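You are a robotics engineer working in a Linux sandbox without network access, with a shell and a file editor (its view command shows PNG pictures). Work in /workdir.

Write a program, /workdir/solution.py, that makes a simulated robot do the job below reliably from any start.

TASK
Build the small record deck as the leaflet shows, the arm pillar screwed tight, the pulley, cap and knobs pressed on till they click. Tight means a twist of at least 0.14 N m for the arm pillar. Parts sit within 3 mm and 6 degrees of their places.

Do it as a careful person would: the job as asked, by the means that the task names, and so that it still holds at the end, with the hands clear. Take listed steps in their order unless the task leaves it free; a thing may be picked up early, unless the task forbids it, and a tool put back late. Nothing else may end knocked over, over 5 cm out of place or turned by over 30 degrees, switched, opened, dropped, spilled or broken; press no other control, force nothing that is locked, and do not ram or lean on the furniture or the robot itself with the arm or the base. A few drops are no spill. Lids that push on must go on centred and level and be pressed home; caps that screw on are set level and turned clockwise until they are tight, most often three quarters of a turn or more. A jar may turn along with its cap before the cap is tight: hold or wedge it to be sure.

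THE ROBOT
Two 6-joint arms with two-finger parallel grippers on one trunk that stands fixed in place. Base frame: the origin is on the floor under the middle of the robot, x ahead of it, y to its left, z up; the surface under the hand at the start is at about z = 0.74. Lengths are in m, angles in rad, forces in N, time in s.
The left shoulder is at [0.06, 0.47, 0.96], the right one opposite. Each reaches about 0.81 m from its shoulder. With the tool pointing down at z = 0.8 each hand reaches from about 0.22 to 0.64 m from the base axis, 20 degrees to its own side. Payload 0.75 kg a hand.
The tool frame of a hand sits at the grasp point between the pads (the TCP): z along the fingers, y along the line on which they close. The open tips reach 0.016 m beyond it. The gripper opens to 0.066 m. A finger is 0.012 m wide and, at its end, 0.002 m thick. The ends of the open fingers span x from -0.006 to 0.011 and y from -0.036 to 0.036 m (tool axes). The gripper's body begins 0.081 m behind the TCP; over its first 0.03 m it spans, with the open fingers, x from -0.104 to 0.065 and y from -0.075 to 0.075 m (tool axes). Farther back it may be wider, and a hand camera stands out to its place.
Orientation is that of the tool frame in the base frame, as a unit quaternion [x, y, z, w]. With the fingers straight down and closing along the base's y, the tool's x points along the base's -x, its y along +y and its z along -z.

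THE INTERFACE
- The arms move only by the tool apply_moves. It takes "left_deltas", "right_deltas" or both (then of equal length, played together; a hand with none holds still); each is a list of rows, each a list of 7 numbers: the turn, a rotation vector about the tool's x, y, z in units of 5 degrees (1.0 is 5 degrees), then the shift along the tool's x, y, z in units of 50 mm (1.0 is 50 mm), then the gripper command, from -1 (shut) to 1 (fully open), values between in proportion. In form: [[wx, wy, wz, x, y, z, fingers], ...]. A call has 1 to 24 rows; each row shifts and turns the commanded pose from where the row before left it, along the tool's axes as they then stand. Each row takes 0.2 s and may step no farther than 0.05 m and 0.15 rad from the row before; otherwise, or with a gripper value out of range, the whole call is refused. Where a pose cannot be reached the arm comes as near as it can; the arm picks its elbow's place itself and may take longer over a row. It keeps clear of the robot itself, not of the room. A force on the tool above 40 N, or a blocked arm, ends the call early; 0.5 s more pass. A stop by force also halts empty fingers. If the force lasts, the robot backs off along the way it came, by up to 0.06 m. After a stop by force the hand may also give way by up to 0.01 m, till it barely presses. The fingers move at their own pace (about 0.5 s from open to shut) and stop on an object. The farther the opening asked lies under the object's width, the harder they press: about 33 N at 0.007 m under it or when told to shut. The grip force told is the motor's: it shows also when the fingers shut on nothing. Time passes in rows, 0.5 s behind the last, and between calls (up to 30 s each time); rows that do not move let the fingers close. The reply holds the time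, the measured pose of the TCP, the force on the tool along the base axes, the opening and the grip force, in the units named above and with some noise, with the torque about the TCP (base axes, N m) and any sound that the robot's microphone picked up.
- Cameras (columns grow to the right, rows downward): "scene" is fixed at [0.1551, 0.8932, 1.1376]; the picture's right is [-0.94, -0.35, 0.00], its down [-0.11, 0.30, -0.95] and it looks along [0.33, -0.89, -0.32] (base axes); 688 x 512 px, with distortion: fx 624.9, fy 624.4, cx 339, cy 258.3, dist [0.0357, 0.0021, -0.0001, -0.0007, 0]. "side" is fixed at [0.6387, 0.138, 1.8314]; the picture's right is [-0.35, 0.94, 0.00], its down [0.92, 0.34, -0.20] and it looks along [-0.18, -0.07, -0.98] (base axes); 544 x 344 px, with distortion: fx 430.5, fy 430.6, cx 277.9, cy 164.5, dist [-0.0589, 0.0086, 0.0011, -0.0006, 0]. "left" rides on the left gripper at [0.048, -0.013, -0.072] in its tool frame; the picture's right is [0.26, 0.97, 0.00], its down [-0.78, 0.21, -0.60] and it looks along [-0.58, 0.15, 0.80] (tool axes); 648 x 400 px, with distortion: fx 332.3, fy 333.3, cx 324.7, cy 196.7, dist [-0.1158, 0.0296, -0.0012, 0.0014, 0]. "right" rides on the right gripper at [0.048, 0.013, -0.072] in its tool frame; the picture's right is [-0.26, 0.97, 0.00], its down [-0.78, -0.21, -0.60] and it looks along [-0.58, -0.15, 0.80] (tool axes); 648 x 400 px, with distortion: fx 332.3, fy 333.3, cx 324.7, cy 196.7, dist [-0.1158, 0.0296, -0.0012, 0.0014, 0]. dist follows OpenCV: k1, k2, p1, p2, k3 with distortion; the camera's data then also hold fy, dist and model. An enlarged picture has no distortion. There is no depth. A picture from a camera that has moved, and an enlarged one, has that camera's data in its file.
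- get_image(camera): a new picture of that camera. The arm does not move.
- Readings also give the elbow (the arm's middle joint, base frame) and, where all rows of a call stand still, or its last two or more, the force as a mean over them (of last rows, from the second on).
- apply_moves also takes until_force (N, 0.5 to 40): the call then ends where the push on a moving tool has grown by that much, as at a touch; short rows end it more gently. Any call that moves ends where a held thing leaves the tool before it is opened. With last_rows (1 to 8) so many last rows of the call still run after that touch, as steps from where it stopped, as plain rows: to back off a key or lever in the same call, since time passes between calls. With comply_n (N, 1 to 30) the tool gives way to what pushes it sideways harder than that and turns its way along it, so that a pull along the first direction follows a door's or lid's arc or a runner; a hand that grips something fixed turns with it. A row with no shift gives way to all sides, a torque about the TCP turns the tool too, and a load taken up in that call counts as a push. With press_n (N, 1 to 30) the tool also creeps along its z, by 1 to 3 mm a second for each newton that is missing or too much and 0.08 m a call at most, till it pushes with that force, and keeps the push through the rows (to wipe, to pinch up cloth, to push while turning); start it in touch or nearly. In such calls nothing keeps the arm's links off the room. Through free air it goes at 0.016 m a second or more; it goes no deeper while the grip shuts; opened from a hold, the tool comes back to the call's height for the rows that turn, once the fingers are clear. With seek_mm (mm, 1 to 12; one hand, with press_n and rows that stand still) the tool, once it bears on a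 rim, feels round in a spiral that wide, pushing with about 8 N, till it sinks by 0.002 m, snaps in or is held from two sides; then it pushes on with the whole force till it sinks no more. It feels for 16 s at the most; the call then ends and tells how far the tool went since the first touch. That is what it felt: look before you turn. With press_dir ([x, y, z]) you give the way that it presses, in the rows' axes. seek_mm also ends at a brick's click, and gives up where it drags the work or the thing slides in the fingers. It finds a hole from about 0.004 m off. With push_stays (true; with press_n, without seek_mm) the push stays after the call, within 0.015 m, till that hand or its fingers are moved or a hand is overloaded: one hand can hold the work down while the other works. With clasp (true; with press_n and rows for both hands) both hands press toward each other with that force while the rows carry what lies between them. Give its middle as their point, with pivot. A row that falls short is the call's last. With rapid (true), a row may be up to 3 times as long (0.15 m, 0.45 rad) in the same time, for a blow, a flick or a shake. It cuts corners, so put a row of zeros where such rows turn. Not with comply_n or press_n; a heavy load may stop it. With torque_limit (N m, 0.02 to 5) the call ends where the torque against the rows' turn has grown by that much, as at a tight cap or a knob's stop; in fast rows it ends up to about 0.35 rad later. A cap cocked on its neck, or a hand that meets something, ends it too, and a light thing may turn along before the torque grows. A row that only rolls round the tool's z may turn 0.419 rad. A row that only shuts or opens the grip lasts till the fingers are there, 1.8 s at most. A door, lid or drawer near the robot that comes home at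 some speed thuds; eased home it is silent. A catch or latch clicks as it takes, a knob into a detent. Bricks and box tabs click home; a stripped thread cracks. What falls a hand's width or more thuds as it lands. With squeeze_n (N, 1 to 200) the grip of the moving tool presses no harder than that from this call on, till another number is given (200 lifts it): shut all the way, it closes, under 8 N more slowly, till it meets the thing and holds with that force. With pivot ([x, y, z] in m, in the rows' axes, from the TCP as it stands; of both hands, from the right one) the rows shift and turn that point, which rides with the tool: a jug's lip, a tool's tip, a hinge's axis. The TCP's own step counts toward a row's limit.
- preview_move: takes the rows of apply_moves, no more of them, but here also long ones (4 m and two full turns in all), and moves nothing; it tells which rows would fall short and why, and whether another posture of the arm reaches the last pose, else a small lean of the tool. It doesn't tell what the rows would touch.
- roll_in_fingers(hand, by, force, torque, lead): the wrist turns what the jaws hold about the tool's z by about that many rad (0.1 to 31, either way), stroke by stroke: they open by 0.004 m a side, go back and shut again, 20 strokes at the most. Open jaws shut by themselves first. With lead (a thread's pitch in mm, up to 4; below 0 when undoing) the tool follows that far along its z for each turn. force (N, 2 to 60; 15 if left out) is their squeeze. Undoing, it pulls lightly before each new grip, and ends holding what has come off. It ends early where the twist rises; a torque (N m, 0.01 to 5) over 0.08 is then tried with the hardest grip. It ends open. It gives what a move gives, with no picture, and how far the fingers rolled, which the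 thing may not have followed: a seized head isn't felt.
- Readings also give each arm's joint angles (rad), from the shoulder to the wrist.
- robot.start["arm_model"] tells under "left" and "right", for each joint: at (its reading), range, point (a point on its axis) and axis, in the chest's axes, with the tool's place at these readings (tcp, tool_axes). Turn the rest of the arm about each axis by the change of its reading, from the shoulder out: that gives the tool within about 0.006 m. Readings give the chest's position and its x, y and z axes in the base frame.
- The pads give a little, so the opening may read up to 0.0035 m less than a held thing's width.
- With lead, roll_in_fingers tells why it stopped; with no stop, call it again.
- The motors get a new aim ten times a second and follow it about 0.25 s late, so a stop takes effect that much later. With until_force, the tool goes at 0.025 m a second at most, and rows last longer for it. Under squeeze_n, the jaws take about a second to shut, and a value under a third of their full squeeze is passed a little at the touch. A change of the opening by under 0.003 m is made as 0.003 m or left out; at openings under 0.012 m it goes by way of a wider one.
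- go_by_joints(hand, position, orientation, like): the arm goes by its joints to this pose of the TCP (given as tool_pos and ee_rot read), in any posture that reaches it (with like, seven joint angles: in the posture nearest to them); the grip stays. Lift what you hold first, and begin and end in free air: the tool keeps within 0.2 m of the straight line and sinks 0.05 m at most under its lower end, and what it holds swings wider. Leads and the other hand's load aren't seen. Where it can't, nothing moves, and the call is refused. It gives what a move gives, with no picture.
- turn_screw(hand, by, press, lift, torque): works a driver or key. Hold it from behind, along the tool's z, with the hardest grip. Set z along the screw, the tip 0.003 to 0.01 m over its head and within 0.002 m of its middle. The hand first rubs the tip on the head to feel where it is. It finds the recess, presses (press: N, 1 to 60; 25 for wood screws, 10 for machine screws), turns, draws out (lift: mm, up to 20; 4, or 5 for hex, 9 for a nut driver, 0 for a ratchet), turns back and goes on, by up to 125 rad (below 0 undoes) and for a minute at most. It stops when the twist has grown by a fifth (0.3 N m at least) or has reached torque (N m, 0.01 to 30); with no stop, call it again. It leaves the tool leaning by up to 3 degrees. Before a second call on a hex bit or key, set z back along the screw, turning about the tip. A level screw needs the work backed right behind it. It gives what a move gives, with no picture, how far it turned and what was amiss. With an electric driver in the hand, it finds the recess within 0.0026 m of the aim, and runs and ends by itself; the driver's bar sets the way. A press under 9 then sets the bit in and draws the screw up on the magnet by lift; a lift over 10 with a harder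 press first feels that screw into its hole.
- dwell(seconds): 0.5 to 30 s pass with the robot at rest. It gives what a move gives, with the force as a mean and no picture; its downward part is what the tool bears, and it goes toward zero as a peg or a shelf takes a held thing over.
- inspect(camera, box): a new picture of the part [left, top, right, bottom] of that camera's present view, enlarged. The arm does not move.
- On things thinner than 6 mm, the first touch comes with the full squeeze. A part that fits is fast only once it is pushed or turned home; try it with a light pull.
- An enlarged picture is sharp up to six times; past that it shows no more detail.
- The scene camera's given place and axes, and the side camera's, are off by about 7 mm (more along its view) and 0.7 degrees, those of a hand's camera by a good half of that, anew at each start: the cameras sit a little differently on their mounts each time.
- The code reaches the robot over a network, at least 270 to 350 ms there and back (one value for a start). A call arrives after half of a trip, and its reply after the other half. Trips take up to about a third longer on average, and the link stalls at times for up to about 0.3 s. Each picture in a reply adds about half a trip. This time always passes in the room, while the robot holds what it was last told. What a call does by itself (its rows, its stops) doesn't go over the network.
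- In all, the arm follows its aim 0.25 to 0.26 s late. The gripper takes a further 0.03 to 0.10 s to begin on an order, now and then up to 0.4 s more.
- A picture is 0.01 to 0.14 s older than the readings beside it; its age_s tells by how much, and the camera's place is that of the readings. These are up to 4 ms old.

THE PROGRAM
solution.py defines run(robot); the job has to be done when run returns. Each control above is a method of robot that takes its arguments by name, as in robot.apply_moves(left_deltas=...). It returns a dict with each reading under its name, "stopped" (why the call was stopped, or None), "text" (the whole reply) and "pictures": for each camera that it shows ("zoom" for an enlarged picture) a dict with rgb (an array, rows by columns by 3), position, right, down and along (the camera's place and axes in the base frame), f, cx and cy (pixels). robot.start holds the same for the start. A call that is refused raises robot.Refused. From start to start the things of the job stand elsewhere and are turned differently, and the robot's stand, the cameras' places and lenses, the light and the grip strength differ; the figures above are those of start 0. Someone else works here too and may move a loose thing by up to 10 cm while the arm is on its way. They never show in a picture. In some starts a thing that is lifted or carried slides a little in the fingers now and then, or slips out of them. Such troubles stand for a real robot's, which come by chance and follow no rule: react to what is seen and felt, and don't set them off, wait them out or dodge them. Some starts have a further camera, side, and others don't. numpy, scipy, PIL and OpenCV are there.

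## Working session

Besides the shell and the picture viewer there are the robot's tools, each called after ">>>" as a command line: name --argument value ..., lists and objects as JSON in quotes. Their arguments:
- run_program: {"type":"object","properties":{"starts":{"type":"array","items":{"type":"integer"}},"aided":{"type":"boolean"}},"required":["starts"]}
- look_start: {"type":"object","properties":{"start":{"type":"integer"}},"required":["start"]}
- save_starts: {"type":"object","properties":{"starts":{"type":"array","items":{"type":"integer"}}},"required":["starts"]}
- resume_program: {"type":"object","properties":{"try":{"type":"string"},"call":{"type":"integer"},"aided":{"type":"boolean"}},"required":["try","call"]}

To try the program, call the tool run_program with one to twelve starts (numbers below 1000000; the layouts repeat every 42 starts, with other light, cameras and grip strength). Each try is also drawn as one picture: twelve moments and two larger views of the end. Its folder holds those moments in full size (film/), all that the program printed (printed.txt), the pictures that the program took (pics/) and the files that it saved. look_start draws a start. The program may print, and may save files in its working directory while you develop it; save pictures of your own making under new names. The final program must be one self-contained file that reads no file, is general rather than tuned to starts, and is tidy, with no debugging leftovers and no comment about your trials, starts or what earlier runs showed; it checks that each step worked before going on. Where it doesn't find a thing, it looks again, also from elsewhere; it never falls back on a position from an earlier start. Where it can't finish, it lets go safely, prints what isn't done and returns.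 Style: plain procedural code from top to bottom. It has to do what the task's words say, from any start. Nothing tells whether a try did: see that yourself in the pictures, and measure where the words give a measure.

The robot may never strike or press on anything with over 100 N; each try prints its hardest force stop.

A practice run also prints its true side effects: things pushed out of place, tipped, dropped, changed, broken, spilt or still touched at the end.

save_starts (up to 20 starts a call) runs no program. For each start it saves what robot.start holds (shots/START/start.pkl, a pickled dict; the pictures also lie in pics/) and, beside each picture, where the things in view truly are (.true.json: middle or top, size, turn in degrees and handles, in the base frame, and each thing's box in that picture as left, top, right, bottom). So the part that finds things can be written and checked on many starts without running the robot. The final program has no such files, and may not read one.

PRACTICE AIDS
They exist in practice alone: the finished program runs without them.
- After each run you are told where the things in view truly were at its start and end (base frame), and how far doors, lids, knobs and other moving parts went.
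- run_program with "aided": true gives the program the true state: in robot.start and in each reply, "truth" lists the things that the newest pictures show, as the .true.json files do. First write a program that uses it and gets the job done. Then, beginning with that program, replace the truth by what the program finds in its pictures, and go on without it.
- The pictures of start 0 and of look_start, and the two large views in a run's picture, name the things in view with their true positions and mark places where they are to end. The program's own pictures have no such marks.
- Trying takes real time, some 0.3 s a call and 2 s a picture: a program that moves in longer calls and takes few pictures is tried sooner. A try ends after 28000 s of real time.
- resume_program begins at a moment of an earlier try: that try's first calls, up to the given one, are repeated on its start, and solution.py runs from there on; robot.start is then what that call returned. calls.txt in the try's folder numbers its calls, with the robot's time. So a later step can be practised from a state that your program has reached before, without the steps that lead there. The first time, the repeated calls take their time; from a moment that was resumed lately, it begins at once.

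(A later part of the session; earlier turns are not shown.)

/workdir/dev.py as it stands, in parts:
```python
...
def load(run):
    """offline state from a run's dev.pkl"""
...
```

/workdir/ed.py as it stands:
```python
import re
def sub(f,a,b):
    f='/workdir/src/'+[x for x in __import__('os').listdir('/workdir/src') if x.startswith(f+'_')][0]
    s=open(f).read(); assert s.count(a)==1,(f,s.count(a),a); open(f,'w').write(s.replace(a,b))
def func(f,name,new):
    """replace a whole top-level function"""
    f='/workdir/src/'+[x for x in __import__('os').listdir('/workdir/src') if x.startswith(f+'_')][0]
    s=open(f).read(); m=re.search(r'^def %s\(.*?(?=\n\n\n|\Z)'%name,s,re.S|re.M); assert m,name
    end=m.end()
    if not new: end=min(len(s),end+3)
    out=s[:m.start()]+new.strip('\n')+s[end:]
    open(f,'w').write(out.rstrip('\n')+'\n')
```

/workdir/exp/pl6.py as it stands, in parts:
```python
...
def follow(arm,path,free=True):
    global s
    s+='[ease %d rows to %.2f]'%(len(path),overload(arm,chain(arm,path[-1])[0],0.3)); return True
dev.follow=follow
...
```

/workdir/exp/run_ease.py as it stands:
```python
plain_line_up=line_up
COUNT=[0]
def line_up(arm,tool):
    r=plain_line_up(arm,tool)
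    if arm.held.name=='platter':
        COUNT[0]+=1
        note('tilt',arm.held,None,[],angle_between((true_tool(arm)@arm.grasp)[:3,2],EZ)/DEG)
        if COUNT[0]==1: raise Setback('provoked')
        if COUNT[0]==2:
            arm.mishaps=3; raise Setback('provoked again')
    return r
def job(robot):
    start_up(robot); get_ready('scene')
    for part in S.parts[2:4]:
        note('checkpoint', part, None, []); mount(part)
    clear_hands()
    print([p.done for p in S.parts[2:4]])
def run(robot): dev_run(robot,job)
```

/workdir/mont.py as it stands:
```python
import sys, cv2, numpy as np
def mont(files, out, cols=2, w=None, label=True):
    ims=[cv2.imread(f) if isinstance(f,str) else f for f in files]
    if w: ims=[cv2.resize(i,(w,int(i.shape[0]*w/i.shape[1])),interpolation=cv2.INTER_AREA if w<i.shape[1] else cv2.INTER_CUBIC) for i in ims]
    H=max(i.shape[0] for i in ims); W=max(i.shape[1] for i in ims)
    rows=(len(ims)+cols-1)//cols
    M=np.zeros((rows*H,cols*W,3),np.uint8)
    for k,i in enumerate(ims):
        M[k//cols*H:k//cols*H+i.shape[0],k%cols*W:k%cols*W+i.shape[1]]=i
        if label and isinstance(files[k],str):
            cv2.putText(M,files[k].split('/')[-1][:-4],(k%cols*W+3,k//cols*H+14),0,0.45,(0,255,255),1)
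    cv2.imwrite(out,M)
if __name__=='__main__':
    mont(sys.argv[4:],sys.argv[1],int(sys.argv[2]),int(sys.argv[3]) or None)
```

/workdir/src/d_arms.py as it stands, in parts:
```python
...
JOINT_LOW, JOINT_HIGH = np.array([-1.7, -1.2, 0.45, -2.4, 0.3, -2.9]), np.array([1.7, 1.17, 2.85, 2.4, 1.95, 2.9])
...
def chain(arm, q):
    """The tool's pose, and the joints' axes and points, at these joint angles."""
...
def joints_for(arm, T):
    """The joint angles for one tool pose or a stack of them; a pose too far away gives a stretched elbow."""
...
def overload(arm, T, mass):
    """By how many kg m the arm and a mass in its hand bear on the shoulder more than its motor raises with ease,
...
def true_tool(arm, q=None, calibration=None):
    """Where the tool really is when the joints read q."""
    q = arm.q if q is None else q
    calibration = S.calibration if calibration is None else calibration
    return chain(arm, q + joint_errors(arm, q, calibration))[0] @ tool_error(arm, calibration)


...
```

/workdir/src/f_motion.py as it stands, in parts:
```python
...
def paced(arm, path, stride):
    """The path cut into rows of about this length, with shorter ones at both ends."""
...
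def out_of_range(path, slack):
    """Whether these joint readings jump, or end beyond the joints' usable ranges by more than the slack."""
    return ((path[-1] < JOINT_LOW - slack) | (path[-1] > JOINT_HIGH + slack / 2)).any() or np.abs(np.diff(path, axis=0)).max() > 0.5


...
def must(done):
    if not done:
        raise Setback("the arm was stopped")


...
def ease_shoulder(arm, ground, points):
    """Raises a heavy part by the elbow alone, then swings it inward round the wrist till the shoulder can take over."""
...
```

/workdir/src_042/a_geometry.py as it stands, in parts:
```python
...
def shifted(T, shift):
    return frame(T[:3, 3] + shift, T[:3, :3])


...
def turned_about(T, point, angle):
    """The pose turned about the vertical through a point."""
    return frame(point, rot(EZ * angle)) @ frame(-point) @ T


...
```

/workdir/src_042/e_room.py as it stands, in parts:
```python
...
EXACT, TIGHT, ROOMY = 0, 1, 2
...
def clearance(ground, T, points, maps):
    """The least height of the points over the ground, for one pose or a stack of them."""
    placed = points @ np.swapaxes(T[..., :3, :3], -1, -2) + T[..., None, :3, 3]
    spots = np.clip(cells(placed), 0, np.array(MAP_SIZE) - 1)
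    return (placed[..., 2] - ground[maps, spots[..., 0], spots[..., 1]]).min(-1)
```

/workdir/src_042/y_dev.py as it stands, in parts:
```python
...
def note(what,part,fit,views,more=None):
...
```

>>> run_program --starts '[159,157,128,149]'

```text
start 159: the program ran to its end; ended at 732 s after 309 calls; force stops 0; side effects: none; picture: runs/046_start159/film.png
truly, at the start (base frame, m): deck plinth middle [0.587, -0.035, 0.776], turned -180.0 degrees; idler wheel middle [0.418, 0.353, 0.754], turned 14.0 degrees; platter spindle middle [0.495, 0.242, 0.785], turned 159.0 degrees; deck platter middle [0.64, 0.243, 0.767], turned -106.0 degrees; record weight middle [0.595, -0.362, 0.758], turned 148.0 degrees; arm rest middle [0.531, -0.359, 0.776], turned -91.0 degrees; tone arm middle [0.616, -0.22, 0.77], turned -91.0 degrees; counterweight middle [0.473, -0.335, 0.762], turned 90.0 degrees; headshell middle [0.725, -0.276, 0.76], turned -50.0 degrees; motor pulley middle [0.426, 0.172, 0.757], turned 46.0 degrees; arm pillar middle [0.513, -0.288, 0.763], turned 104.0 degrees; pivot cap middle [0.552, -0.269, 0.757], turned 30.0 degrees; deck knob middle [0.456, -0.198, 0.758], turned -169.0 degrees; deck knob middle [0.422, -0.331, 0.758], turned -177.0 degrees; record deck parts board middle [0.58, -0.024, 0.756], turned -91.0 degrees
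truly, at the end (base frame, m): deck plinth middle [0.562, -0.048, 0.776], turned -180.0 degrees; idler wheel middle [0.418, 0.353, 0.754], turned 14.0 degrees; platter spindle middle [0.587, -0.056, 0.799], turned -146.0 degrees; deck platter middle [0.587, -0.056, 0.807], turned 58.0 degrees; record weight middle [0.595, -0.362, 0.758], turned 148.0 degrees; arm rest middle [0.531, -0.359, 0.776], turned -91.0 degrees; tone arm middle [0.616, -0.22, 0.77], turned -91.0 degrees; counterweight middle [0.473, -0.335, 0.762], turned 90.0 degrees; headshell middle [0.725, -0.276, 0.76], turned -50.0 degrees; motor pulley middle [0.426, 0.172, 0.757], turned 46.0 degrees; arm pillar middle [0.511, -0.288, 0.763], turned -167.0 degrees; pivot cap middle [0.552, -0.269, 0.757], turned 30.0 degrees; deck knob middle [0.456, -0.198, 0.758], turned -169.0 degrees; deck knob middle [0.422, -0.331, 0.758], turned -177.0 degrees
platter: provoked
platter: provoked again
[True, True]

start 157: the program ran to its end; ended at 788 s after 339 calls; force stops 3, the hardest at 40 N; side effects: none; picture: runs/046_start157/film.png
truly, at the start (base frame, m): deck plinth middle [0.499, -0.104, 0.776], turned -179.0 degrees; idler wheel middle [0.321, 0.153, 0.756], turned 74.0 degrees; platter spindle middle [0.357, 0.326, 0.775], turned -59.0 degrees; deck platter middle [0.525, 0.138, 0.767], turned 60.0 degrees; record weight middle [0.57, -0.428, 0.758], turned -88.0 degrees; arm rest middle [0.43, -0.433, 0.776], turned -88.0 degrees; tone arm middle [0.508, -0.291, 0.77], turned -88.0 degrees; counterweight middle [0.629, -0.357, 0.762], turned -107.0 degrees; headshell middle [0.392, -0.374, 0.76], turned 74.0 degrees; motor pulley middle [0.316, -0.028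, 0.757], turned 179.0 degrees; arm pillar middle [0.444, -0.37, 0.763], turned -16.0 degrees; pivot cap middle [0.37, -0.314, 0.757], turned -48.0 degrees; deck knob middle [0.615, -0.255, 0.758], turned 30.0 degrees; deck knob middle [0.367, -0.433, 0.758], turned -115.0 degrees; record deck parts board middle [0.463, -0.097, 0.756], turned -88.0 degrees
truly, at the end (base frame, m): deck plinth middle [0.499, -0.104, 0.776], turned -179.0 degrees; idler wheel middle [0.321, 0.153, 0.756], turned 74.0 degrees; platter spindle middle [0.524, -0.112, 0.799], turned 72.0 degrees; deck platter middle [0.524, -0.111, 0.807], turned -122.0 degrees; record weight middle [0.57, -0.428, 0.758], turned -88.0 degrees; arm rest middle [0.43, -0.433, 0.776], turned -88.0 degrees; tone arm middle [0.508, -0.291, 0.77], turned -88.0 degrees; counterweight middle [0.629, -0.357, 0.762], turned -107.0 degrees; headshell middle [0.392, -0.374, 0.76], turned 74.0 degrees; motor pulley middle [0.316, -0.028, 0.757], turned 179.0 degrees; arm pillar middle [0.444, -0.368, 0.763], turned 71.0 degrees; pivot cap middle [0.37, -0.314, 0.757], turned -48.0 degrees; deck knob middle [0.614, -0.255, 0.758], turned 30.0 degrees; deck knob middle [0.367, -0.433, 0.758], turned -115.0 degrees
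platter: provoked
platter: the arm was stopped
platter: the arm was stopped
platter: the arm was stopped
platter: the arm was stopped
platter: provoked again
[True, True]

start 128: the program ran to its end; ended at 630 s after 260 calls; force stops 1, the hardest at 40 N; side effects: none; picture: runs/046_start128/film.png
truly, at the start (base frame, m): deck plinth middle [0.394, -0.169, 0.776], turned -89.0 degrees; idler wheel middle [0.298, 0.259, 0.753], turned -125.0 degrees; platter spindle middle [0.416, 0.086, 0.785], turned 61.0 degrees; deck platter middle [0.449, 0.242, 0.767], turned -102.0 degrees; record weight middle [0.581, -0.352, 0.758], turned -27.0 degrees; arm rest middle [0.38, -0.475, 0.776], turned -90.0 degrees; tone arm middle [0.463, -0.335, 0.77], turned -90.0 degrees; counterweight middle [0.5, -0.478, 0.762], turned 101.0 degrees; headshell middle [0.44, -0.375, 0.76], turned -21.0 degrees; motor pulley middle [0.294, 0.024, 0.757], turned -70.0 degrees; arm pillar middle [0.431, -0.48, 0.763], turned 81.0 degrees; pivot cap middle [0.481, -0.404, 0.757], turned 40.0 degrees; deck knob middle [0.595, -0.455, 0.752], turned 70.0 degrees; deck knob middle [0.324, -0.465, 0.758], turned -76.0 degrees; record deck parts board middle [0.425, -0.14, 0.756], turned -90.0 degrees; record deck leaflet middle [0.764, -0.088, 0.873], turned -88.0 degrees
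truly, at the end (base frame, m): deck plinth middle [0.394, -0.169, 0.776], turned -89.0 degrees; idler wheel middle [0.298, 0.259, 0.753], turned -125.0 degrees; platter spindle middle [0.401, -0.144, 0.799], turned -179.0 degrees; deck platter middle [0.401, -0.144, 0.807], turned -32.0 degrees; record weight middle [0.581, -0.352, 0.758], turned -27.0 degrees; arm rest middle [0.38, -0.475, 0.776], turned -90.0 degrees; tone arm middle [0.463, -0.335, 0.77], turned -90.0 degrees; counterweight middle [0.5, -0.478, 0.762], turned 101.0 degrees; headshell middle [0.44, -0.375, 0.76], turned -21.0 degrees; motor pulley middle [0.294, 0.024, 0.757], turned -70.0 degrees; arm pillar middle [0.433, -0.48, 0.763], turned -7.0 degrees; pivot cap middle [0.481, -0.404, 0.757], turned 40.0 degrees; deck knob middle [0.595, -0.455, 0.752], turned 70.0 degrees; deck knob middle [0.324, -0.465, 0.758], turned -76.0 degrees
platter: provoked
platter: provoked again
platter: the arm was stopped
platter: the arm was stopped
[True, True]

start 149: the program ran to its end; ended at 598 s after 258 calls; force stops 0; side effects: none; picture: runs/046_start149/film.png
truly, at the start (base frame, m): deck plinth middle [0.489, -0.145, 0.776], turned -15.0 degrees; idler wheel middle [0.312, 0.098, 0.755], turned -69.0 degrees; platter spindle middle [0.306, 0.224, 0.775], turned 128.0 degrees; deck platter middle [0.54, 0.222, 0.767], turned 49.0 degrees; record weight middle [0.6, -0.475, 0.758], turned -33.0 degrees; arm rest middle [0.43, -0.475, 0.776], turned -90.0 degrees; tone arm middle [0.513, -0.335, 0.77], turned -90.0 degrees; counterweight middle [0.338, -0.45, 0.762], turned -11.0 degrees; headshell middle [0.413, -0.413, 0.76], turned 134.0 degrees; motor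 pulley middle [0.338, 0.048, 0.757], turned -156.0 degrees; arm pillar middle [0.387, -0.481, 0.763], turned -27.0 degrees; pivot cap middle [0.319, -0.354, 0.757], turned -106.0 degrees; deck knob middle [0.373, -0.54, 0.753], turned -149.0 degrees; deck knob middle [0.506, -0.442, 0.758], turned 156.0 degrees; record deck parts board middle [0.475, -0.14, 0.756], turned -90.0 degrees
truly, at the end (base frame, m): deck plinth middle [0.489, -0.145, 0.776], turned -15.0 degrees; idler wheel middle [0.312, 0.098, 0.755], turned -69.0 degrees; platter spindle middle [0.467, -0.131, 0.799], turned -50.0 degrees; deck platter middle [0.467, -0.131, 0.807], turned 171.0 degrees; record weight middle [0.6, -0.475, 0.758], turned -33.0 degrees; arm rest middle [0.43, -0.475, 0.776], turned -90.0 degrees; tone arm middle [0.513, -0.335, 0.77], turned -90.0 degrees; counterweight middle [0.338, -0.45, 0.762], turned -11.0 degrees; headshell middle [0.413, -0.413, 0.76], turned 134.0 degrees; motor pulley middle [0.338, 0.048, 0.757], turned -156.0 degrees; arm pillar middle [0.387, -0.481, 0.763], turned -27.0 degrees; pivot cap middle [0.319, -0.354, 0.757], turned -106.0 degrees; deck knob middle [0.373, -0.54, 0.753], turned -149.0 degrees; deck knob middle [0.506, -0.442, 0.758], turned 156.0 degrees
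platter: provoked
platter: provoked again
[True, True]
```

```bash
cd /workdir; cat > exp/st.py <<'EOF'
from dev import *
for run in sys.argv[1:]:
    calls=pickle.load(open(f'runs/{run}/calls.pkl','rb')); show=set()
    for k,(name,kw,r) in enumerate(calls):
        if r.get('stopped'): show|={k-3,k-2,k-1,k,k+1}
    print(run)
    for k in sorted(show):
        name,kw,r=calls[k]
        if name!='apply_moves': print(k+1,name); continue
        s='left' if 'left_deltas' in kw else 'right'
        print(k+1,s[0],len(kw[s+'_deltas']),np.array(r[s+'_tool_pos'])*1000,np.delete(r[s+'_joint angles'],2),r[s+'_ft_force'],r[s+'_finger_gap'],r['t'],(r['stopped'] or '')[:75])
EOF
./py exp/st.py 046_start157 046_start128; grep -hE "ease|SETB|tried" runs/046_start1{57,28,59}/log.txt | cut -c1-220
```

```text
046_start157
136 l 6 [ 510.6 -109.9  861.7] [ 0.963  1.084  0.668 -0.36   0.583 -2.683] [-8.5, 11.3, -0.5] 0.0364 340.5 
137 get_image
138 l 24 [536.7  39.8 907.5] [ 0.963  1.11   0.459 -0.831  1.421 -1.744] [7.5, -9.2, -5.2] 0.0364 347.4 
139 l 24 [450.9 122.9 916.2] [ 0.963  1.101  0.45  -0.754  2.032 -1.175] [-3.8, 6.1, -4.7] 0.0364 351.8 stopped in row 19 (left hand): the arm was blocked; the commanded pose is n
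140 l 24 [465.3 149.7 897.3] [ 0.894  1.087  0.527 -0.689  2.002 -1.087] [-8.6, 9.6, -4.1] 0.0364 353.8 stopped in row 5 (left hand): the force on the tool passed its limit at 40 
141 l 24 [473.7 174.5 872.5] [ 0.838  1.089  0.604 -0.639  1.969 -1.019] [-7.7, 9.1, -3.6] 0.0364 355.6 stopped in row 5 (left hand): the force on the tool passed its limit at 40 
142 l 24 [481.8 203.6 856.4] [ 0.771  1.066  0.693 -0.583  1.93  -0.927] [-7.9, 7.7, -3.9] 0.0364 357.6 stopped in row 5 (left hand): the force on the tool passed its limit at 40 
143 l 24 [ 341.   464.4 1163. ] [ 0.042 -0.436  1.691 -0.031  1.534 -0.007] [5.0, 0.3, 0.8] 0.0364 363.6 
046_start128
166 l 7 [ 396.4 -139.   865. ] [1.061 1.033 0.637 0.026 0.894 0.047] [-6.5, 14.2, -4.2] 0.0364 426.5 
167 get_image
168 l 24 [ 281.1 -128.   903.9] [ 1.061  1.07   0.431  0.522  1.436 -1.1  ] [6.2, -9.6, -5.0] 0.0364 433.2 
169 l 24 [242.8 -12.6 902.8] [ 1.061  1.063  0.454  0.435  2.032 -2.145] [-5.6, 9.7, -5.2] 0.0364 438.9 stopped in row 24 (left hand): the arm was blocked; the commanded pose is n
170 l 24 [284.6  14.2 885.9] [ 0.974  1.049  0.545  0.396  1.998 -1.967] [-6.2, 7.8, -5.4] 0.0364 441.0 stopped in row 6 (left hand): the force on the tool passed its limit at 40 
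171 l 24 [ 420.9  303.2 1112.4] [ 0.354  0.096  1.286  0.155  1.688 -0.74 ] [7.3, -3.1, 0.6] 0.0364 446.9 
 107  381 #31 tried spindle  [-0.15  0.18 -0.   -0.45  1.79  1.28  0.25]
 137  466 #51 SETBACK plinth  platter: provoked
 137  466 #52 ease plinth  (np.float64(0.25472381405481714), np.float64(0.07402150931010487), array([-0.96,  1.09,  0.67,  0.36,  0.58,  2.68]), array([-0.96,  1.09,  0.45,  0.77,  2.04,  1.19]))
 139  478 #53 SETBACK plinth  platter: the arm was stopped
 140  480 #54 SETBACK plinth  platter: the arm was stopped
 141  483 #55 SETBACK plinth  platter: the arm was stopped
 142  485 #56 SETBACK plinth  platter: the arm was stopped
 234  751 #97 SETBACK plinth  platter: provoked again
 234  751 #98 ease plinth  (np.float64(0.24814543444757176), np.float64(0.08081329907019086), array([-1.02,  1.09,  0.73,  0.8 ,  0.56,  2.15]), array([-1.02,  1.09,  0.45,  0.9 ,  2.  ,  1.3 ]))
 330 1118 #140 tried platter  [-0.12  0.15 -0.   -0.25  0.95  0.83  0.02]
 113  409 #31 tried spindle  [-0.16 -0.26 -0.    0.86 -0.91  1.29  0.62]
 141  474 #51 SETBACK plinth  platter: provoked
 141  475 #52 ease plinth  (np.float64(0.2013270088675565), np.float64(0.04738915894739648), array([-1.05,  0.95,  0.79, -0.02,  0.71, -0.04]), array([-1.05,  0.95,  0.45, -0.65,  2.03,  1.81]))
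 167  569 #66 SETBACK plinth  platter: provoked again
 167  569 #67 ease plinth  (np.float64(0.21833580969534516), np.float64(0.0671425285420093), array([-1.06,  1.04,  0.64, -0.03,  0.89, -0.05]), array([-1.06,  1.04,  0.45, -0.45,  2.05,  2.13]))
 169  585 #68 SETBACK plinth  platter: the arm was stopped
 170  588 #69 SETBACK plinth  platter: the arm was stopped
 251  834 #115 tried platter  [-0.11  0.18 -0.   -0.3   0.77  0.07  0.71]
 145  456 #50 tried spindle  [-0.23 -0.17 -0.   -0.38  0.79 -0.77 -0.15]
 198  643 #85 SETBACK plinth  platter: provoked
 198  643 #86 ease plinth  (np.float64(0.25282611998703874), np.float64(0.0733641989418865), array([-0.72,  1.08,  0.71, -0.51,  0.52, -2.42]), array([-0.72,  1.08,  0.45, -0.83,  2.05, -1.15]))
 224  748 #102 SETBACK plinth  platter: provoked again
 224  748 #103 ease plinth  (np.float64(0.2543445680185763), np.float64(0.07837390672083888), array([-0.88,  1.1 ,  0.71,  0.61,  0.53,  2.44]), array([-0.88,  1.1 ,  0.45,  0.85,  2.02,  1.3 ]))
 279  925 #126 ease plinth  (np.float64(0.16237287050142513), np.float64(0.047604345730052344), array([-0.66,  0.97,  1.1 ,  1.13,  0.46,  1.51]), array([-0.66,  0.97,  0.45,  0.93,  2.04,  1.19]))
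 300  998 #146 tried platter  [-0.11  0.14 -0.   -1.01  0.88  0.91 -0.42]
```

```bash
cd /workdir && cat > tmp/e.py <<'EOF'
from ed import *
func('f','ease_shoulder','''def ease_shoulder(arm, ground, points):
    """Raises a heavy part by the elbow alone, swings it inward round the wrist and lowers it again as far as there
    is room. From there the shoulder can lift it."""
    def excess(q):
        return overload(arm, chain(arm, q)[0], arm.held.mass)

    def extend(path, T, room):
        q = joints_for(arm, T)
        free = not out_of_range([path[-1], q], 0.2) and clearance(ground, true_tool(arm, q), points, ROOMY) > room
        path += [q] * bool(free)
        return free

    if not arm.held.mass or excess(arm.q) < 0.08:
        return
    elbows = np.linspace(arm.q[2], min(arm.q[2], JOINT_LOW[2]), 8)
    wrists = np.array([chain(arm, np.r_[arm.q[:2], elbow, arm.q[3:]])[2][-1] for elbow in elbows])
    paths = [[joints_for(arm, shifted(chain(arm, arm.q)[0], wrist - wrists[0])) for wrist in wrists] for _ in range(2)]
    for path, turn in zip(paths, (-0.08, 0.08)):
        while excess(path[-1]) > 0.02 and extend(path, turned_about(chain(arm, path[-1])[0], wrists[-1], turn), 0):
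            pass
        for step in np.diff(wrists[::-1], axis=0):
            if not extend(path, shifted(chain(arm, path[-1])[0], step), 0.03):
                break
    path = min(paths, key=lambda path: excess(path[-1]) + 0.0005 * len(path))
    note('ease', None, None, [], (excess(arm.q), excess(path[-1]), arm.q, path[-1]))
    must(follow(arm, paced(arm, path, 0.015), free=False))
''')
EOF
PYTHONPATH=. python3 tmp/e.py; sed -i "s/s+='\[ease %d rows to %.2f\]'%(len(path),overload(arm,chain(arm,path\[-1\])\[0\],0.3))/s+='[ease %d rows to %.2f q %s]'%(len(path),overload(arm,chain(arm,path[-1])[0],0.3),path[-1].round(2))/" exp/pl6.py; ./py exp/pl6.py 0 2 6 11 19 23 31 33 39
```

```text
0 L32(0.00)>0.13 tilt 3 [ease 56 rows to 0.03 q [-0.8   0.82  0.94  0.55  1.51 -1.84]]
2 L38(0.00)>0.21 tilt 7 [ease 53 rows to 0.05 q [-1.07  0.96  0.79  0.56  1.75 -2.12]]
6 L54(0.05)>0.19 tilt 0 [ease 47 rows to 0.02 q [-1.01  0.96  0.95  0.83  1.7   1.03]]
11 L45(0.00)>0.22 tilt 5 [ease 51 rows to 0.05 q [-0.71  0.98  0.83 -0.68  1.72 -1.05]]
19 L45(0.00)>0.23 tilt 7 [ease 49 rows to 0.05 q [-0.83  1.01  0.76 -0.66  1.8  -1.02]]
23 L45(0.00)>0.23 tilt 4 [ease 49 rows to 0.05 q [-1.03  1.    0.79  0.68  1.75  1.05]]
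31 L48(0.00)>0.26 tilt 5 [ease 47 rows to 0.06 q [-0.86  1.07  0.68 -0.7   1.87 -1.02]]
33 L54(0.04)>0.27 tilt 90 [ease 45 rows to 0.07 q [-0.82  1.1   0.69  0.8   1.87  1.05]]
39 L45(0.01)>0.20 tilt 2 [ease 51 rows to 0.03 q [-0.78  0.95  0.89 -0.68  1.71 -1.03]]
```

```bash
cd /workdir && cat > tmp/e.py <<'EOF'
from ed import *
func('f','ease_shoulder','''def ease_shoulder(arm, ground, points):
    """Raises a heavy part by the elbow alone, swings it inward round the wrist and lowers it again as far as there
    is room. From there the shoulder can lift it."""
    def excess(q):
        return overload(arm, chain(arm, q)[0], arm.held.mass)

    def passable(before, q, room):
        return not out_of_range([before, q], 0.2) and clearance(ground, true_tool(arm, q), points, ROOMY) > room

    if not arm.held.mass or excess(arm.q) < 0.08:
        return
    elbows = np.linspace(arm.q[2], min(arm.q[2], JOINT_LOW[2]), 8)
    wrists = np.array([chain(arm, np.r_[arm.q[:2], elbow, arm.q[3:]])[2][-1] for elbow in elbows])
    paths = [[joints_for(arm, shifted(chain(arm, arm.q)[0], wrist - wrists[0])) for wrist in wrists] for _ in range(2)]
    for path, turn in zip(paths, (-0.08, 0.08)):
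        while excess(path[-1]) > 0.02:
            q = joints_for(arm, turned_about(chain(arm, path[-1])[0], wrists[-1], turn))
            if not passable(path[-1], q, 0):
                break
            path.append(q)
        for step in np.diff(wrists[::-1], axis=0):
            q = joints_for(arm, shifted(chain(arm, path[-1])[0], step))
            if not passable(path[-1], q, 0.03):
                break
            path.append(q)
    path = min(paths, key=lambda path: excess(path[-1]) + 0.0005 * len(path))
    note('ease', None, None, [], (excess(arm.q), excess(path[-1]), arm.q, path[-1]))
    must(follow(arm, paced(arm, path, 0.015), free=False))
''')
EOF
PYTHONPATH=. python3 tmp/e.py; ./py exp/pl6.py 2 31; ./mk exp/run_ease.py; rm -rf runs/046_*/pics runs/046_*/film runs/04[56]_*/n
```

```text
2 L38(0.00)>0.21 tilt 7 [ease 53 rows to 0.05 q [-1.07  0.96  0.79  0.56  1.75 -2.12]]
31 L48(0.00)>0.26 tilt 5 [ease 47 rows to 0.06 q [-0.86  1.07  0.68 -0.7   1.87 -1.02]]
2766 solution.py
```

>>> run_program --starts '[157,128,199]'

```text
start 157: the program ran to its end; ended at 603 s after 248 calls; force stops 0; side effects: none; picture: runs/047_start157/film.png
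truly, at the start (base frame, m): deck plinth middle [0.499, -0.104, 0.776], turned -179.0 degrees; idler wheel middle [0.321, 0.153, 0.756], turned 74.0 degrees; platter spindle middle [0.357, 0.326, 0.775], turned -59.0 degrees; deck platter middle [0.525, 0.138, 0.767], turned 60.0 degrees; record weight middle [0.57, -0.428, 0.758], turned -88.0 degrees; arm rest middle [0.43, -0.433, 0.776], turned -88.0 degrees; tone arm middle [0.508, -0.291, 0.77], turned -88.0 degrees; counterweight middle [0.629, -0.357, 0.762], turned -107.0 degrees; headshell middle [0.392, -0.374, 0.76], turned 74.0 degrees; motor pulley middle [0.316, -0.028, 0.757], turned 179.0 degrees; arm pillar middle [0.444, -0.37, 0.763], turned -16.0 degrees; pivot cap middle [0.37, -0.314, 0.757], turned -48.0 degrees; deck knob middle [0.615, -0.255, 0.758], turned 30.0 degrees; deck knob middle [0.367, -0.433, 0.758], turned -115.0 degrees; record deck parts board middle [0.463, -0.097, 0.756], turned -88.0 degrees
truly, at the end (base frame, m): deck plinth middle [0.499, -0.104, 0.776], turned -179.0 degrees; idler wheel middle [0.321, 0.153, 0.756], turned 74.0 degrees; platter spindle middle [0.524, -0.111, 0.799], turned 73.0 degrees; deck platter middle [0.524, -0.111, 0.807], turned 143.0 degrees; record weight middle [0.57, -0.428, 0.758], turned -88.0 degrees; arm rest middle [0.43, -0.433, 0.776], turned -88.0 degrees; tone arm middle [0.508, -0.291, 0.77], turned -88.0 degrees; counterweight middle [0.629, -0.357, 0.762], turned -107.0 degrees; headshell middle [0.392, -0.374, 0.76], turned 74.0 degrees; motor pulley middle [0.316, -0.028, 0.757], turned 179.0 degrees; arm pillar middle [0.443, -0.373, 0.763], turned -109.0 degrees; pivot cap middle [0.37, -0.314, 0.757], turned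 -48.0 degrees; deck knob middle [0.615, -0.255, 0.758], turned 30.0 degrees; deck knob middle [0.367, -0.433, 0.758], turned -115.0 degrees
platter: provoked
platter: provoked again
[True, True]

start 128: the program ran to its end; ended at 616 s after 256 calls; force stops 0; side effects: none; picture: runs/047_start128/film.png
truly, at the start (base frame, m): deck plinth middle [0.394, -0.169, 0.776], turned -89.0 degrees; idler wheel middle [0.298, 0.259, 0.753], turned -125.0 degrees; platter spindle middle [0.416, 0.086, 0.785], turned 61.0 degrees; deck platter middle [0.449, 0.242, 0.767], turned -102.0 degrees; record weight middle [0.581, -0.352, 0.758], turned -27.0 degrees; arm rest middle [0.38, -0.475, 0.776], turned -90.0 degrees; tone arm middle [0.463, -0.335, 0.77], turned -90.0 degrees; counterweight middle [0.5, -0.478, 0.762], turned 101.0 degrees; headshell middle [0.44, -0.375, 0.76], turned -21.0 degrees; motor pulley middle [0.294, 0.024, 0.757], turned -70.0 degrees; arm pillar middle [0.431, -0.48, 0.763], turned 81.0 degrees; pivot cap middle [0.481, -0.404, 0.757], turned 40.0 degrees; deck knob middle [0.595, -0.455, 0.752], turned 70.0 degrees; deck knob middle [0.324, -0.465, 0.758], turned -76.0 degrees; record deck parts board middle [0.425, -0.14, 0.756], turned -90.0 degrees; record deck leaflet middle [0.764, -0.088, 0.873], turned -88.0 degrees
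truly, at the end (base frame, m): deck plinth middle [0.394, -0.169, 0.776], turned -89.0 degrees; idler wheel middle [0.298, 0.26, 0.753], turned -125.0 degrees; platter spindle middle [0.401, -0.144, 0.799], turned -179.0 degrees; deck platter middle [0.402, -0.144, 0.807], turned -28.0 degrees; record weight middle [0.581, -0.352, 0.758], turned -27.0 degrees; arm rest middle [0.38, -0.475, 0.776], turned -90.0 degrees; tone arm middle [0.463, -0.335, 0.77], turned -90.0 degrees; counterweight middle [0.5, -0.478, 0.762], turned 101.0 degrees; headshell middle [0.44, -0.375, 0.76], turned -21.0 degrees; motor pulley middle [0.294, 0.024, 0.757], turned -70.0 degrees; arm pillar middle [0.429, -0.48, 0.763], turned 173.0 degrees; pivot cap middle [0.481, -0.404, 0.757], turned 40.0 degrees; deck knob middle [0.595, -0.455, 0.752], turned 70.0 degrees; deck knob middle [0.324, -0.465, 0.758], turned -76.0 degrees
platter: provoked
platter: provoked again
[True, True]

start 199: the program ran to its end; ended at 651 s after 279 calls; force stops 0; side effects: none; picture: runs/047_start199/film.png
truly, at the start (base frame, m): deck plinth middle [0.499, -0.104, 0.776], turned -179.0 degrees; idler wheel middle [0.321, 0.153, 0.756], turned 74.0 degrees; platter spindle middle [0.357, 0.326, 0.775], turned -59.0 degrees; deck platter middle [0.525, 0.138, 0.767], turned 60.0 degrees; record weight middle [0.57, -0.428, 0.758], turned -88.0 degrees; arm rest middle [0.43, -0.433, 0.776], turned -88.0 degrees; tone arm middle [0.508, -0.291, 0.77], turned -88.0 degrees; counterweight middle [0.629, -0.357, 0.762], turned -107.0 degrees; headshell middle [0.392, -0.374, 0.76], turned 74.0 degrees; motor pulley middle [0.316, -0.028, 0.757], turned 179.0 degrees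; arm pillar middle [0.444, -0.37, 0.763], turned -16.0 degrees; pivot cap middle [0.37, -0.314, 0.757], turned -48.0 degrees; deck knob middle [0.615, -0.255, 0.758], turned 30.0 degrees; deck knob middle [0.367, -0.433, 0.758], turned -115.0 degrees; record deck parts board middle [0.463, -0.097, 0.756], turned -88.0 degrees
truly, at the end (base frame, m): deck plinth middle [0.499, -0.104, 0.776], turned -179.0 degrees; idler wheel middle [0.321, 0.153, 0.756], turned 74.0 degrees; platter spindle middle [0.524, -0.111, 0.799], turned 71.0 degrees; deck platter middle [0.524, -0.112, 0.807], turned 143.0 degrees; record weight middle [0.57, -0.428, 0.758], turned -88.0 degrees; arm rest middle [0.43, -0.433, 0.776], turned -88.0 degrees; tone arm middle [0.508, -0.291, 0.77], turned -88.0 degrees; counterweight middle [0.629, -0.357, 0.762], turned -107.0 degrees; headshell middle [0.392, -0.374, 0.76], turned 74.0 degrees; motor pulley middle [0.316, -0.028, 0.757], turned 179.0 degrees; arm pillar middle [0.444, -0.368, 0.763], turned 71.0 degrees; pivot cap middle [0.37, -0.314, 0.757], turned -48.0 degrees; deck knob middle [0.614, -0.255, 0.758], turned 30.0 degrees; deck knob middle [0.367, -0.433, 0.758], turned -115.0 degrees
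platter: provoked
platter: provoked again
[True, True]
```

```bash
cd /workdir && cp -r src src_047 && python3 final.py && wc -l solution.py && python3 -m py_compile solution.py && (python3 -m pyflakes solution.py 2>&1 | head); grep -nE "note\(|DEV|pickle|open\(|traceback|TODO|start [0-9]|run [0-9]|trial|debug" solution.py | head; awk 'length>135' solution.py | wc -l; python3 - <<'EOF'
import ast,re
src=open('/workdir/solution.py').read(); t=ast.parse(src)
names=[n.name for n in t.body if isinstance(n,(ast.FunctionDef,ast.ClassDef))]+[x.id for n in t.body if isinstance(n,ast.Assign) for tg in n.targets for x in ast.walk(tg) if isinstance(x,ast.Name)]
print('unused:',[n for n in names if len(re.findall(r'\b'+n+r'\b',src))<2], 'dups:',[n for n in set(names) if names.count(n)>1])
EOF
sed -n 1,30p solution.py; rm -rf runs/047_*/{n,pics,film}
```

```text
2647 lines; unused: [] longest 139
2647 solution.py
python3.13: No module named pyflakes
2
unused: [] dups: []
"""Builds the small record deck with two arms.

Every part is found and measured by fitting its edges to the hand cameras' pictures.
Poses are 4 x 4 matrices; lengths are in metres unless a name says mm.
"""
import re
from types import SimpleNamespace

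import cv2
import numpy as np
from scipy.spatial import ConvexHull
from scipy.spatial.transform import Rotation

# ---------------------------------------------------------------- geometry

MM = 0.001
DEG = np.pi / 180
EX, EY, EZ = np.eye(3)


def unit(v):
    v = np.asarray(v, float)
    return v / np.maximum(np.linalg.norm(v, axis=-1, keepdims=True), 1e-12)


def norm(v):
    return float(np.linalg.norm(v))


def wrap(angle):
```

```bash
cd /workdir && cat src/l_fastening.py; cat exp/ends.py
```

```text
# ---------------------------------------------------------------- pressing and screwing

PRESSING_FORCES = (10, 14) + (17,) * 7 + (21,) * 8 + (25,) * 8
THREAD_PITCH = 1.25 * MM
TIGHT_TWIST = 0.14  # N m


def plan_press(part):
    """The easiest way to press on the middle of the part's top, where it sits or is to sit: its cost, the arm,
    the tool's pose and the point of the tips that does it."""
    pose, ground = pose_of(part) if part.mounted else base_pose(part) @ part.seat, ground_map(bodies([part]))
    top, options = carry(pose, part.middle) + EZ * part.middle[2], []
    ways = [(turn, tilt) for tilt in GRASP_TILTS[:10] for turn in np.arange(-0.9, 1, 0.3)]
    for arm in S.arms:
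        turns = [tool_turned(heading(top - arm.shoulder) + turn, tilt) for turn, tilt in ways]
        tips = [FINGER_TIP - EX * np.clip(30 * R[2, 0], -5, 5) * MM for R in turns]
        tools = np.array([frame(top - R @ tip, R) for R, tip in zip(turns, tips)])
        costs = tool_costs(arm, moved(tools, -EZ * 2 * MM), 0, ground, -EZ * 0.02) + [abs(turn) * tilt for turn, tilt in ways]
        options.append((costs.min(), arm, tools[costs.argmin()], tips[costs.argmin()]))
    return min(options, key=lambda option: option[0])


def touch_top(arm, tool, tip):
    """Sets the shut finger tips lightly on the middle of the part's top."""
    go(arm, shifted(tool, EZ * 0.015))
    must(glide(arm, shifted(tool, EZ * 0.006), stride=0.008))
    close_in(arm, tool, tip, -EZ, 1 * MM, 0.8 * MM, 2.5 * MM)
    stalls = 0
    for _ in range(6):
        across, short = miss_of(arm, tool, tip, -EZ)
        must(nudge(arm, tip, 0.6 * across * (short > -0.5 * MM) - EZ * (max(short, 0) + 1.5 * MM), -EZ, free=False))
        stalls += short < 1 * MM and short - miss_of(arm, tool, tip, -EZ)[1] < 0.4 * MM
        note('touch', None, None, [], np.r_[force_on(arm), (carry(true_tool(arm), tip) - carry(tool, tip)) * 1000])
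        if stalls > 1 or (short < 1 * MM and force_on(arm)[2] > 3.5):
            return


def rock_home(part, arm, tip):
    """Presses ever harder till there is a click. A part only clicks while it stands straight, and a slanted hand
    cocks it, so the tips rock it to and fro, less hard than would make them slip."""
    start, way = carry(true_tool(arm), tip), 1 if part.efforts % 2 else -1
    outward, aside = unit((start - arm.shoulder) * (1, 1, 0)), np.zeros(3)
    slant = true_tool(arm)[:3, 2] @ outward
    for force in PRESSING_FORCES:
        pressed = lean(arm, aside - EZ * force, tip)
        drift = (carry(true_tool(arm), tip) - start) * (1, 1, 0)
        note('press', None, None, [], np.r_[force, aside @ outward, force_on(arm), np.r_[drift @ outward, np.cross(outward, drift)[2], carry(true_tool(arm), tip)[2] - start[2]] * 1000, 0])
        if not pressed or part.fastened or norm(drift) > 4.5 * MM or norm(force_on(arm)) > 36:
            return
        aside = aside - 1000 * (drift - outward * (drift @ outward))
        if drift @ outward * way > 0.9 * MM or aside @ outward * way > (0.4 + 0.5 * slant * way) * force:
            aside, way = aside - outward * way * 7, -way
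        elif force > PRESSING_FORCES[0]:
            aside = aside + outward * way * 3.5


def press_home(part):
    """Presses on the part's top with the shut finger tips, to make it click."""
    cost, arm, tool, tip = plan_press(part)
    note('press plan', part, None, [], (arm.name, round(angle_between(tool[:3, 2], -EZ) / DEG), round(cost, 2)))
    if not np.isfinite(cost):
        return make_room(part)
    arm.opening = 0
    touch_top(arm, tool, tip)
    rock_home(part, arm, tip)
    lean(arm, np.zeros(3), tip)
    withdraw(arm, shifted(true_tool(arm), EZ * 0.015))
    loosen_plinth(0.7 * MM, 0.25 * DEG)
    S.plinth_sure = False


def plan_stroke(part):
    """The grasp that lets a hand turn the mounted part farthest clockwise in one stroke."""
    pose, ground, count = pose_of(part), ground_map(bodies([part])), len(part.symmetries)
    pose = frame(pose[:3, 3])
    tools, best = pose @ part.symmetries[::-1] @ part.grasps.poses[:, None], None
    for arm in S.arms:
        costs = tool_costs(arm, tools.reshape(-1, 4, 4), part.grasps.widths[0] + FINGER_ROOM, ground, -EZ * 0.005)
        fine, joints = costs.reshape(-1, count) < 0.45, joints_for(arm, tools)
        linked = fine & np.roll(fine, -1, 1) & (np.abs(np.roll(joints, -1, 1) - joints).max(2) < 0.45)
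        runs = np.cumprod([np.roll(linked, -n, 1) for n in range(count // 2)], axis=0).sum(0)
        worth = runs * (1.2 - tools[:, :, 2, 2] - 3 * part.grasps.costs[:, None])
        grasp, first = np.unravel_index(worth.argmax(), worth.shape)
        if runs[grasp, first] > 1 and (best is None or worth.max() > best.worth):
            best = SimpleNamespace(arm=arm, tool=tools[grasp, first], width=part.grasps.widths[0], room=FINGER_ROOM,
                                   part_in_hand=inv(tools[grasp, first]) @ pose, worth=worth.max(),
                                   angle=runs[grasp, first] * 2 * np.pi / count)
    return best


def is_tight(twists):
    """Whether the twist lies well enough above that of the free turning: clearly, or after it had begun to rise."""
    rises = np.array(twists) - np.median(twists[:-2] + [0.04] * 3)
    return rises[-1] > TIGHT_TWIST + (0.03 if max(rises[-3:-1], default=0) > 0.1 else 0.07)


def screw_tight(part, short):
    """Turns the part clockwise, stroke by stroke, till the twist says that it is tight."""
    move, twists = plan_stroke(part), []
    if move is None:
        raise Setback("there is no room to turn it")
    note('stroke', part, None, [], (move.arm.name, move.angle / DEG, angle_between(move.tool[:3, 2], -EZ) / DEG))
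    arm, S.plinth_sure, sinking = move.arm, False, THREAD_PITCH * move.angle / (2 * np.pi)
    angles = np.linspace(0, move.angle, 3 * int(np.ceil(move.angle / 0.8)) + 1)[1:]
    for _ in range(int((max(short, 0) + 1.5 * THREAD_PITCH) / sinking) + 1):
        grip(part, move)
        first, middle = shifted(true_tool(arm), -EZ * 1.5 * MM), (true_tool(arm) @ arm.grasp)[:3, 3]
        for piece_of_turn in np.reshape([reading_for(arm, turned_about(first, middle, -angle)) for angle in angles], (-1, 3, 6)):
            must(follow(arm, piece_of_turn, free=False))
            twists.append(S.reading[arm.name + "_moment"][2])
            if is_tight(twists):
                break
        note('turn', part, None, [], (twists[-len(angles) // 3:], [(t['centre'], t['yaw']) for t in true_of('pillar')]))
        drift = np.r_[(true_tool(arm) @ arm.grasp)[:2, 3], middle[2] - sinking] - pose_of(part)[:3, 3]
        part.pose, move.tool = inv(plinth_pose()) @ shifted(pose_of(part), drift), shifted(move.tool, drift)
        let_go(arm)
        if is_tight(twists):
            break
    loosen_plinth(2.5 * MM, 1 * DEG)
    part.fastened = is_tight(twists)
import re,sys,numpy as np
SEAT={'idler wheel':[(-66,48.2,795)],'platter spindle':[(-25,8,799)],'deck platter':[(-25,8,807)],'record weight':[(-25,8,832)],'arm rest':[(105,-20,798)],
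'tone arm':[(105,17.5,818)],'counterweight':[(105,80.5,818)],'headshell':[(105,-60.5,814)],'motor pulley':[(-75.5,21.8,795)],'arm pillar':[(105,55,811)],'pivot cap':[(105,55,833)],'deck knob':[(-117,-75,796),(56,-80,796)]}
for l in open(sys.argv[1]):
    st,l=l.split(' ',1)
    it=[(m[0].strip(),np.array(eval(m[1]))*1000,float(m[2])) for m in re.findall(r'([a-z ]+) middle (\[.*?\]), turned (\S+) deg',l)]
    p,yaw=it[0][1],it[0][2]; best=None
    for a in np.radians(yaw+np.linspace(-.5,.5,11)):
        R=np.array([[np.cos(a),np.sin(a)],[-np.sin(a),np.cos(a)]])
        e=[(n,min((np.r_[R@(c-p)[:2],c[2]]-s for s in SEAT[n]),key=np.linalg.norm)) for n,c,y in it[1:] if n in SEAT]
        sc=sum(v@v for _,v in e)
        if best is None or sc<best[0]: best=(sc,e)
    w=max(best[1],key=lambda x:np.linalg.norm(x[1]))
    turn=max(abs((y-yaw+90)%180-90) for n,c,y in it if n in('arm rest','tone arm','headshell','counterweight'))
    print(st,'worst %.1f mm (%s)'%(np.linalg.norm(w[1]),w[0]),'turn %.0f'%turn,'high:',[(n,v[2]) for n,v in best[1] if abs(v[2])>.5],'unlisted:',[n for n in SEAT if n not in[x[0] for x in it]])
```

```bash
cd /workdir && cp solution.py sol_048.py && python3 -c "
import numpy as np
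r=np.random.default_rng(); lay=r.permutation(42); s=[int(l+42*r.integers(10,23000)) for l in lay]
print(s[:10],lay[:10]); print(s[10:20],lay[10:20]); print(s[20:30],lay[20:30]); print(s[30:],lay[30:])" | tee tmp/final_starts.txt; free -m
```

```text
[474205, 600572, 583976, 295406, 854319, 566233, 808580, 430324, 808559, 268569] [25 14  8 20 39 31 38 34 17 21]
[813805, 888105, 128782, 232625, 305447, 416092, 352490, 618306, 858695, 670439] [13 15 10 29 23 40 26 24  5 35]
[42120, 654069, 774901, 397794, 760695, 549245, 206145, 273541, 758436, 224433] [36  3  1 12 33 11  9 37  0 27]
[231671, 123738, 110236, 658666, 57150, 772468, 119550, 134206, 399775, 373723, 605882, 638444] [41  6 28 22 30  4 18 16 19  7 32  2]
               total        used        free      shared  buff/cache   available
Mem:            3984         343        3619          13         252        3640
Swap:              0           0           0
```

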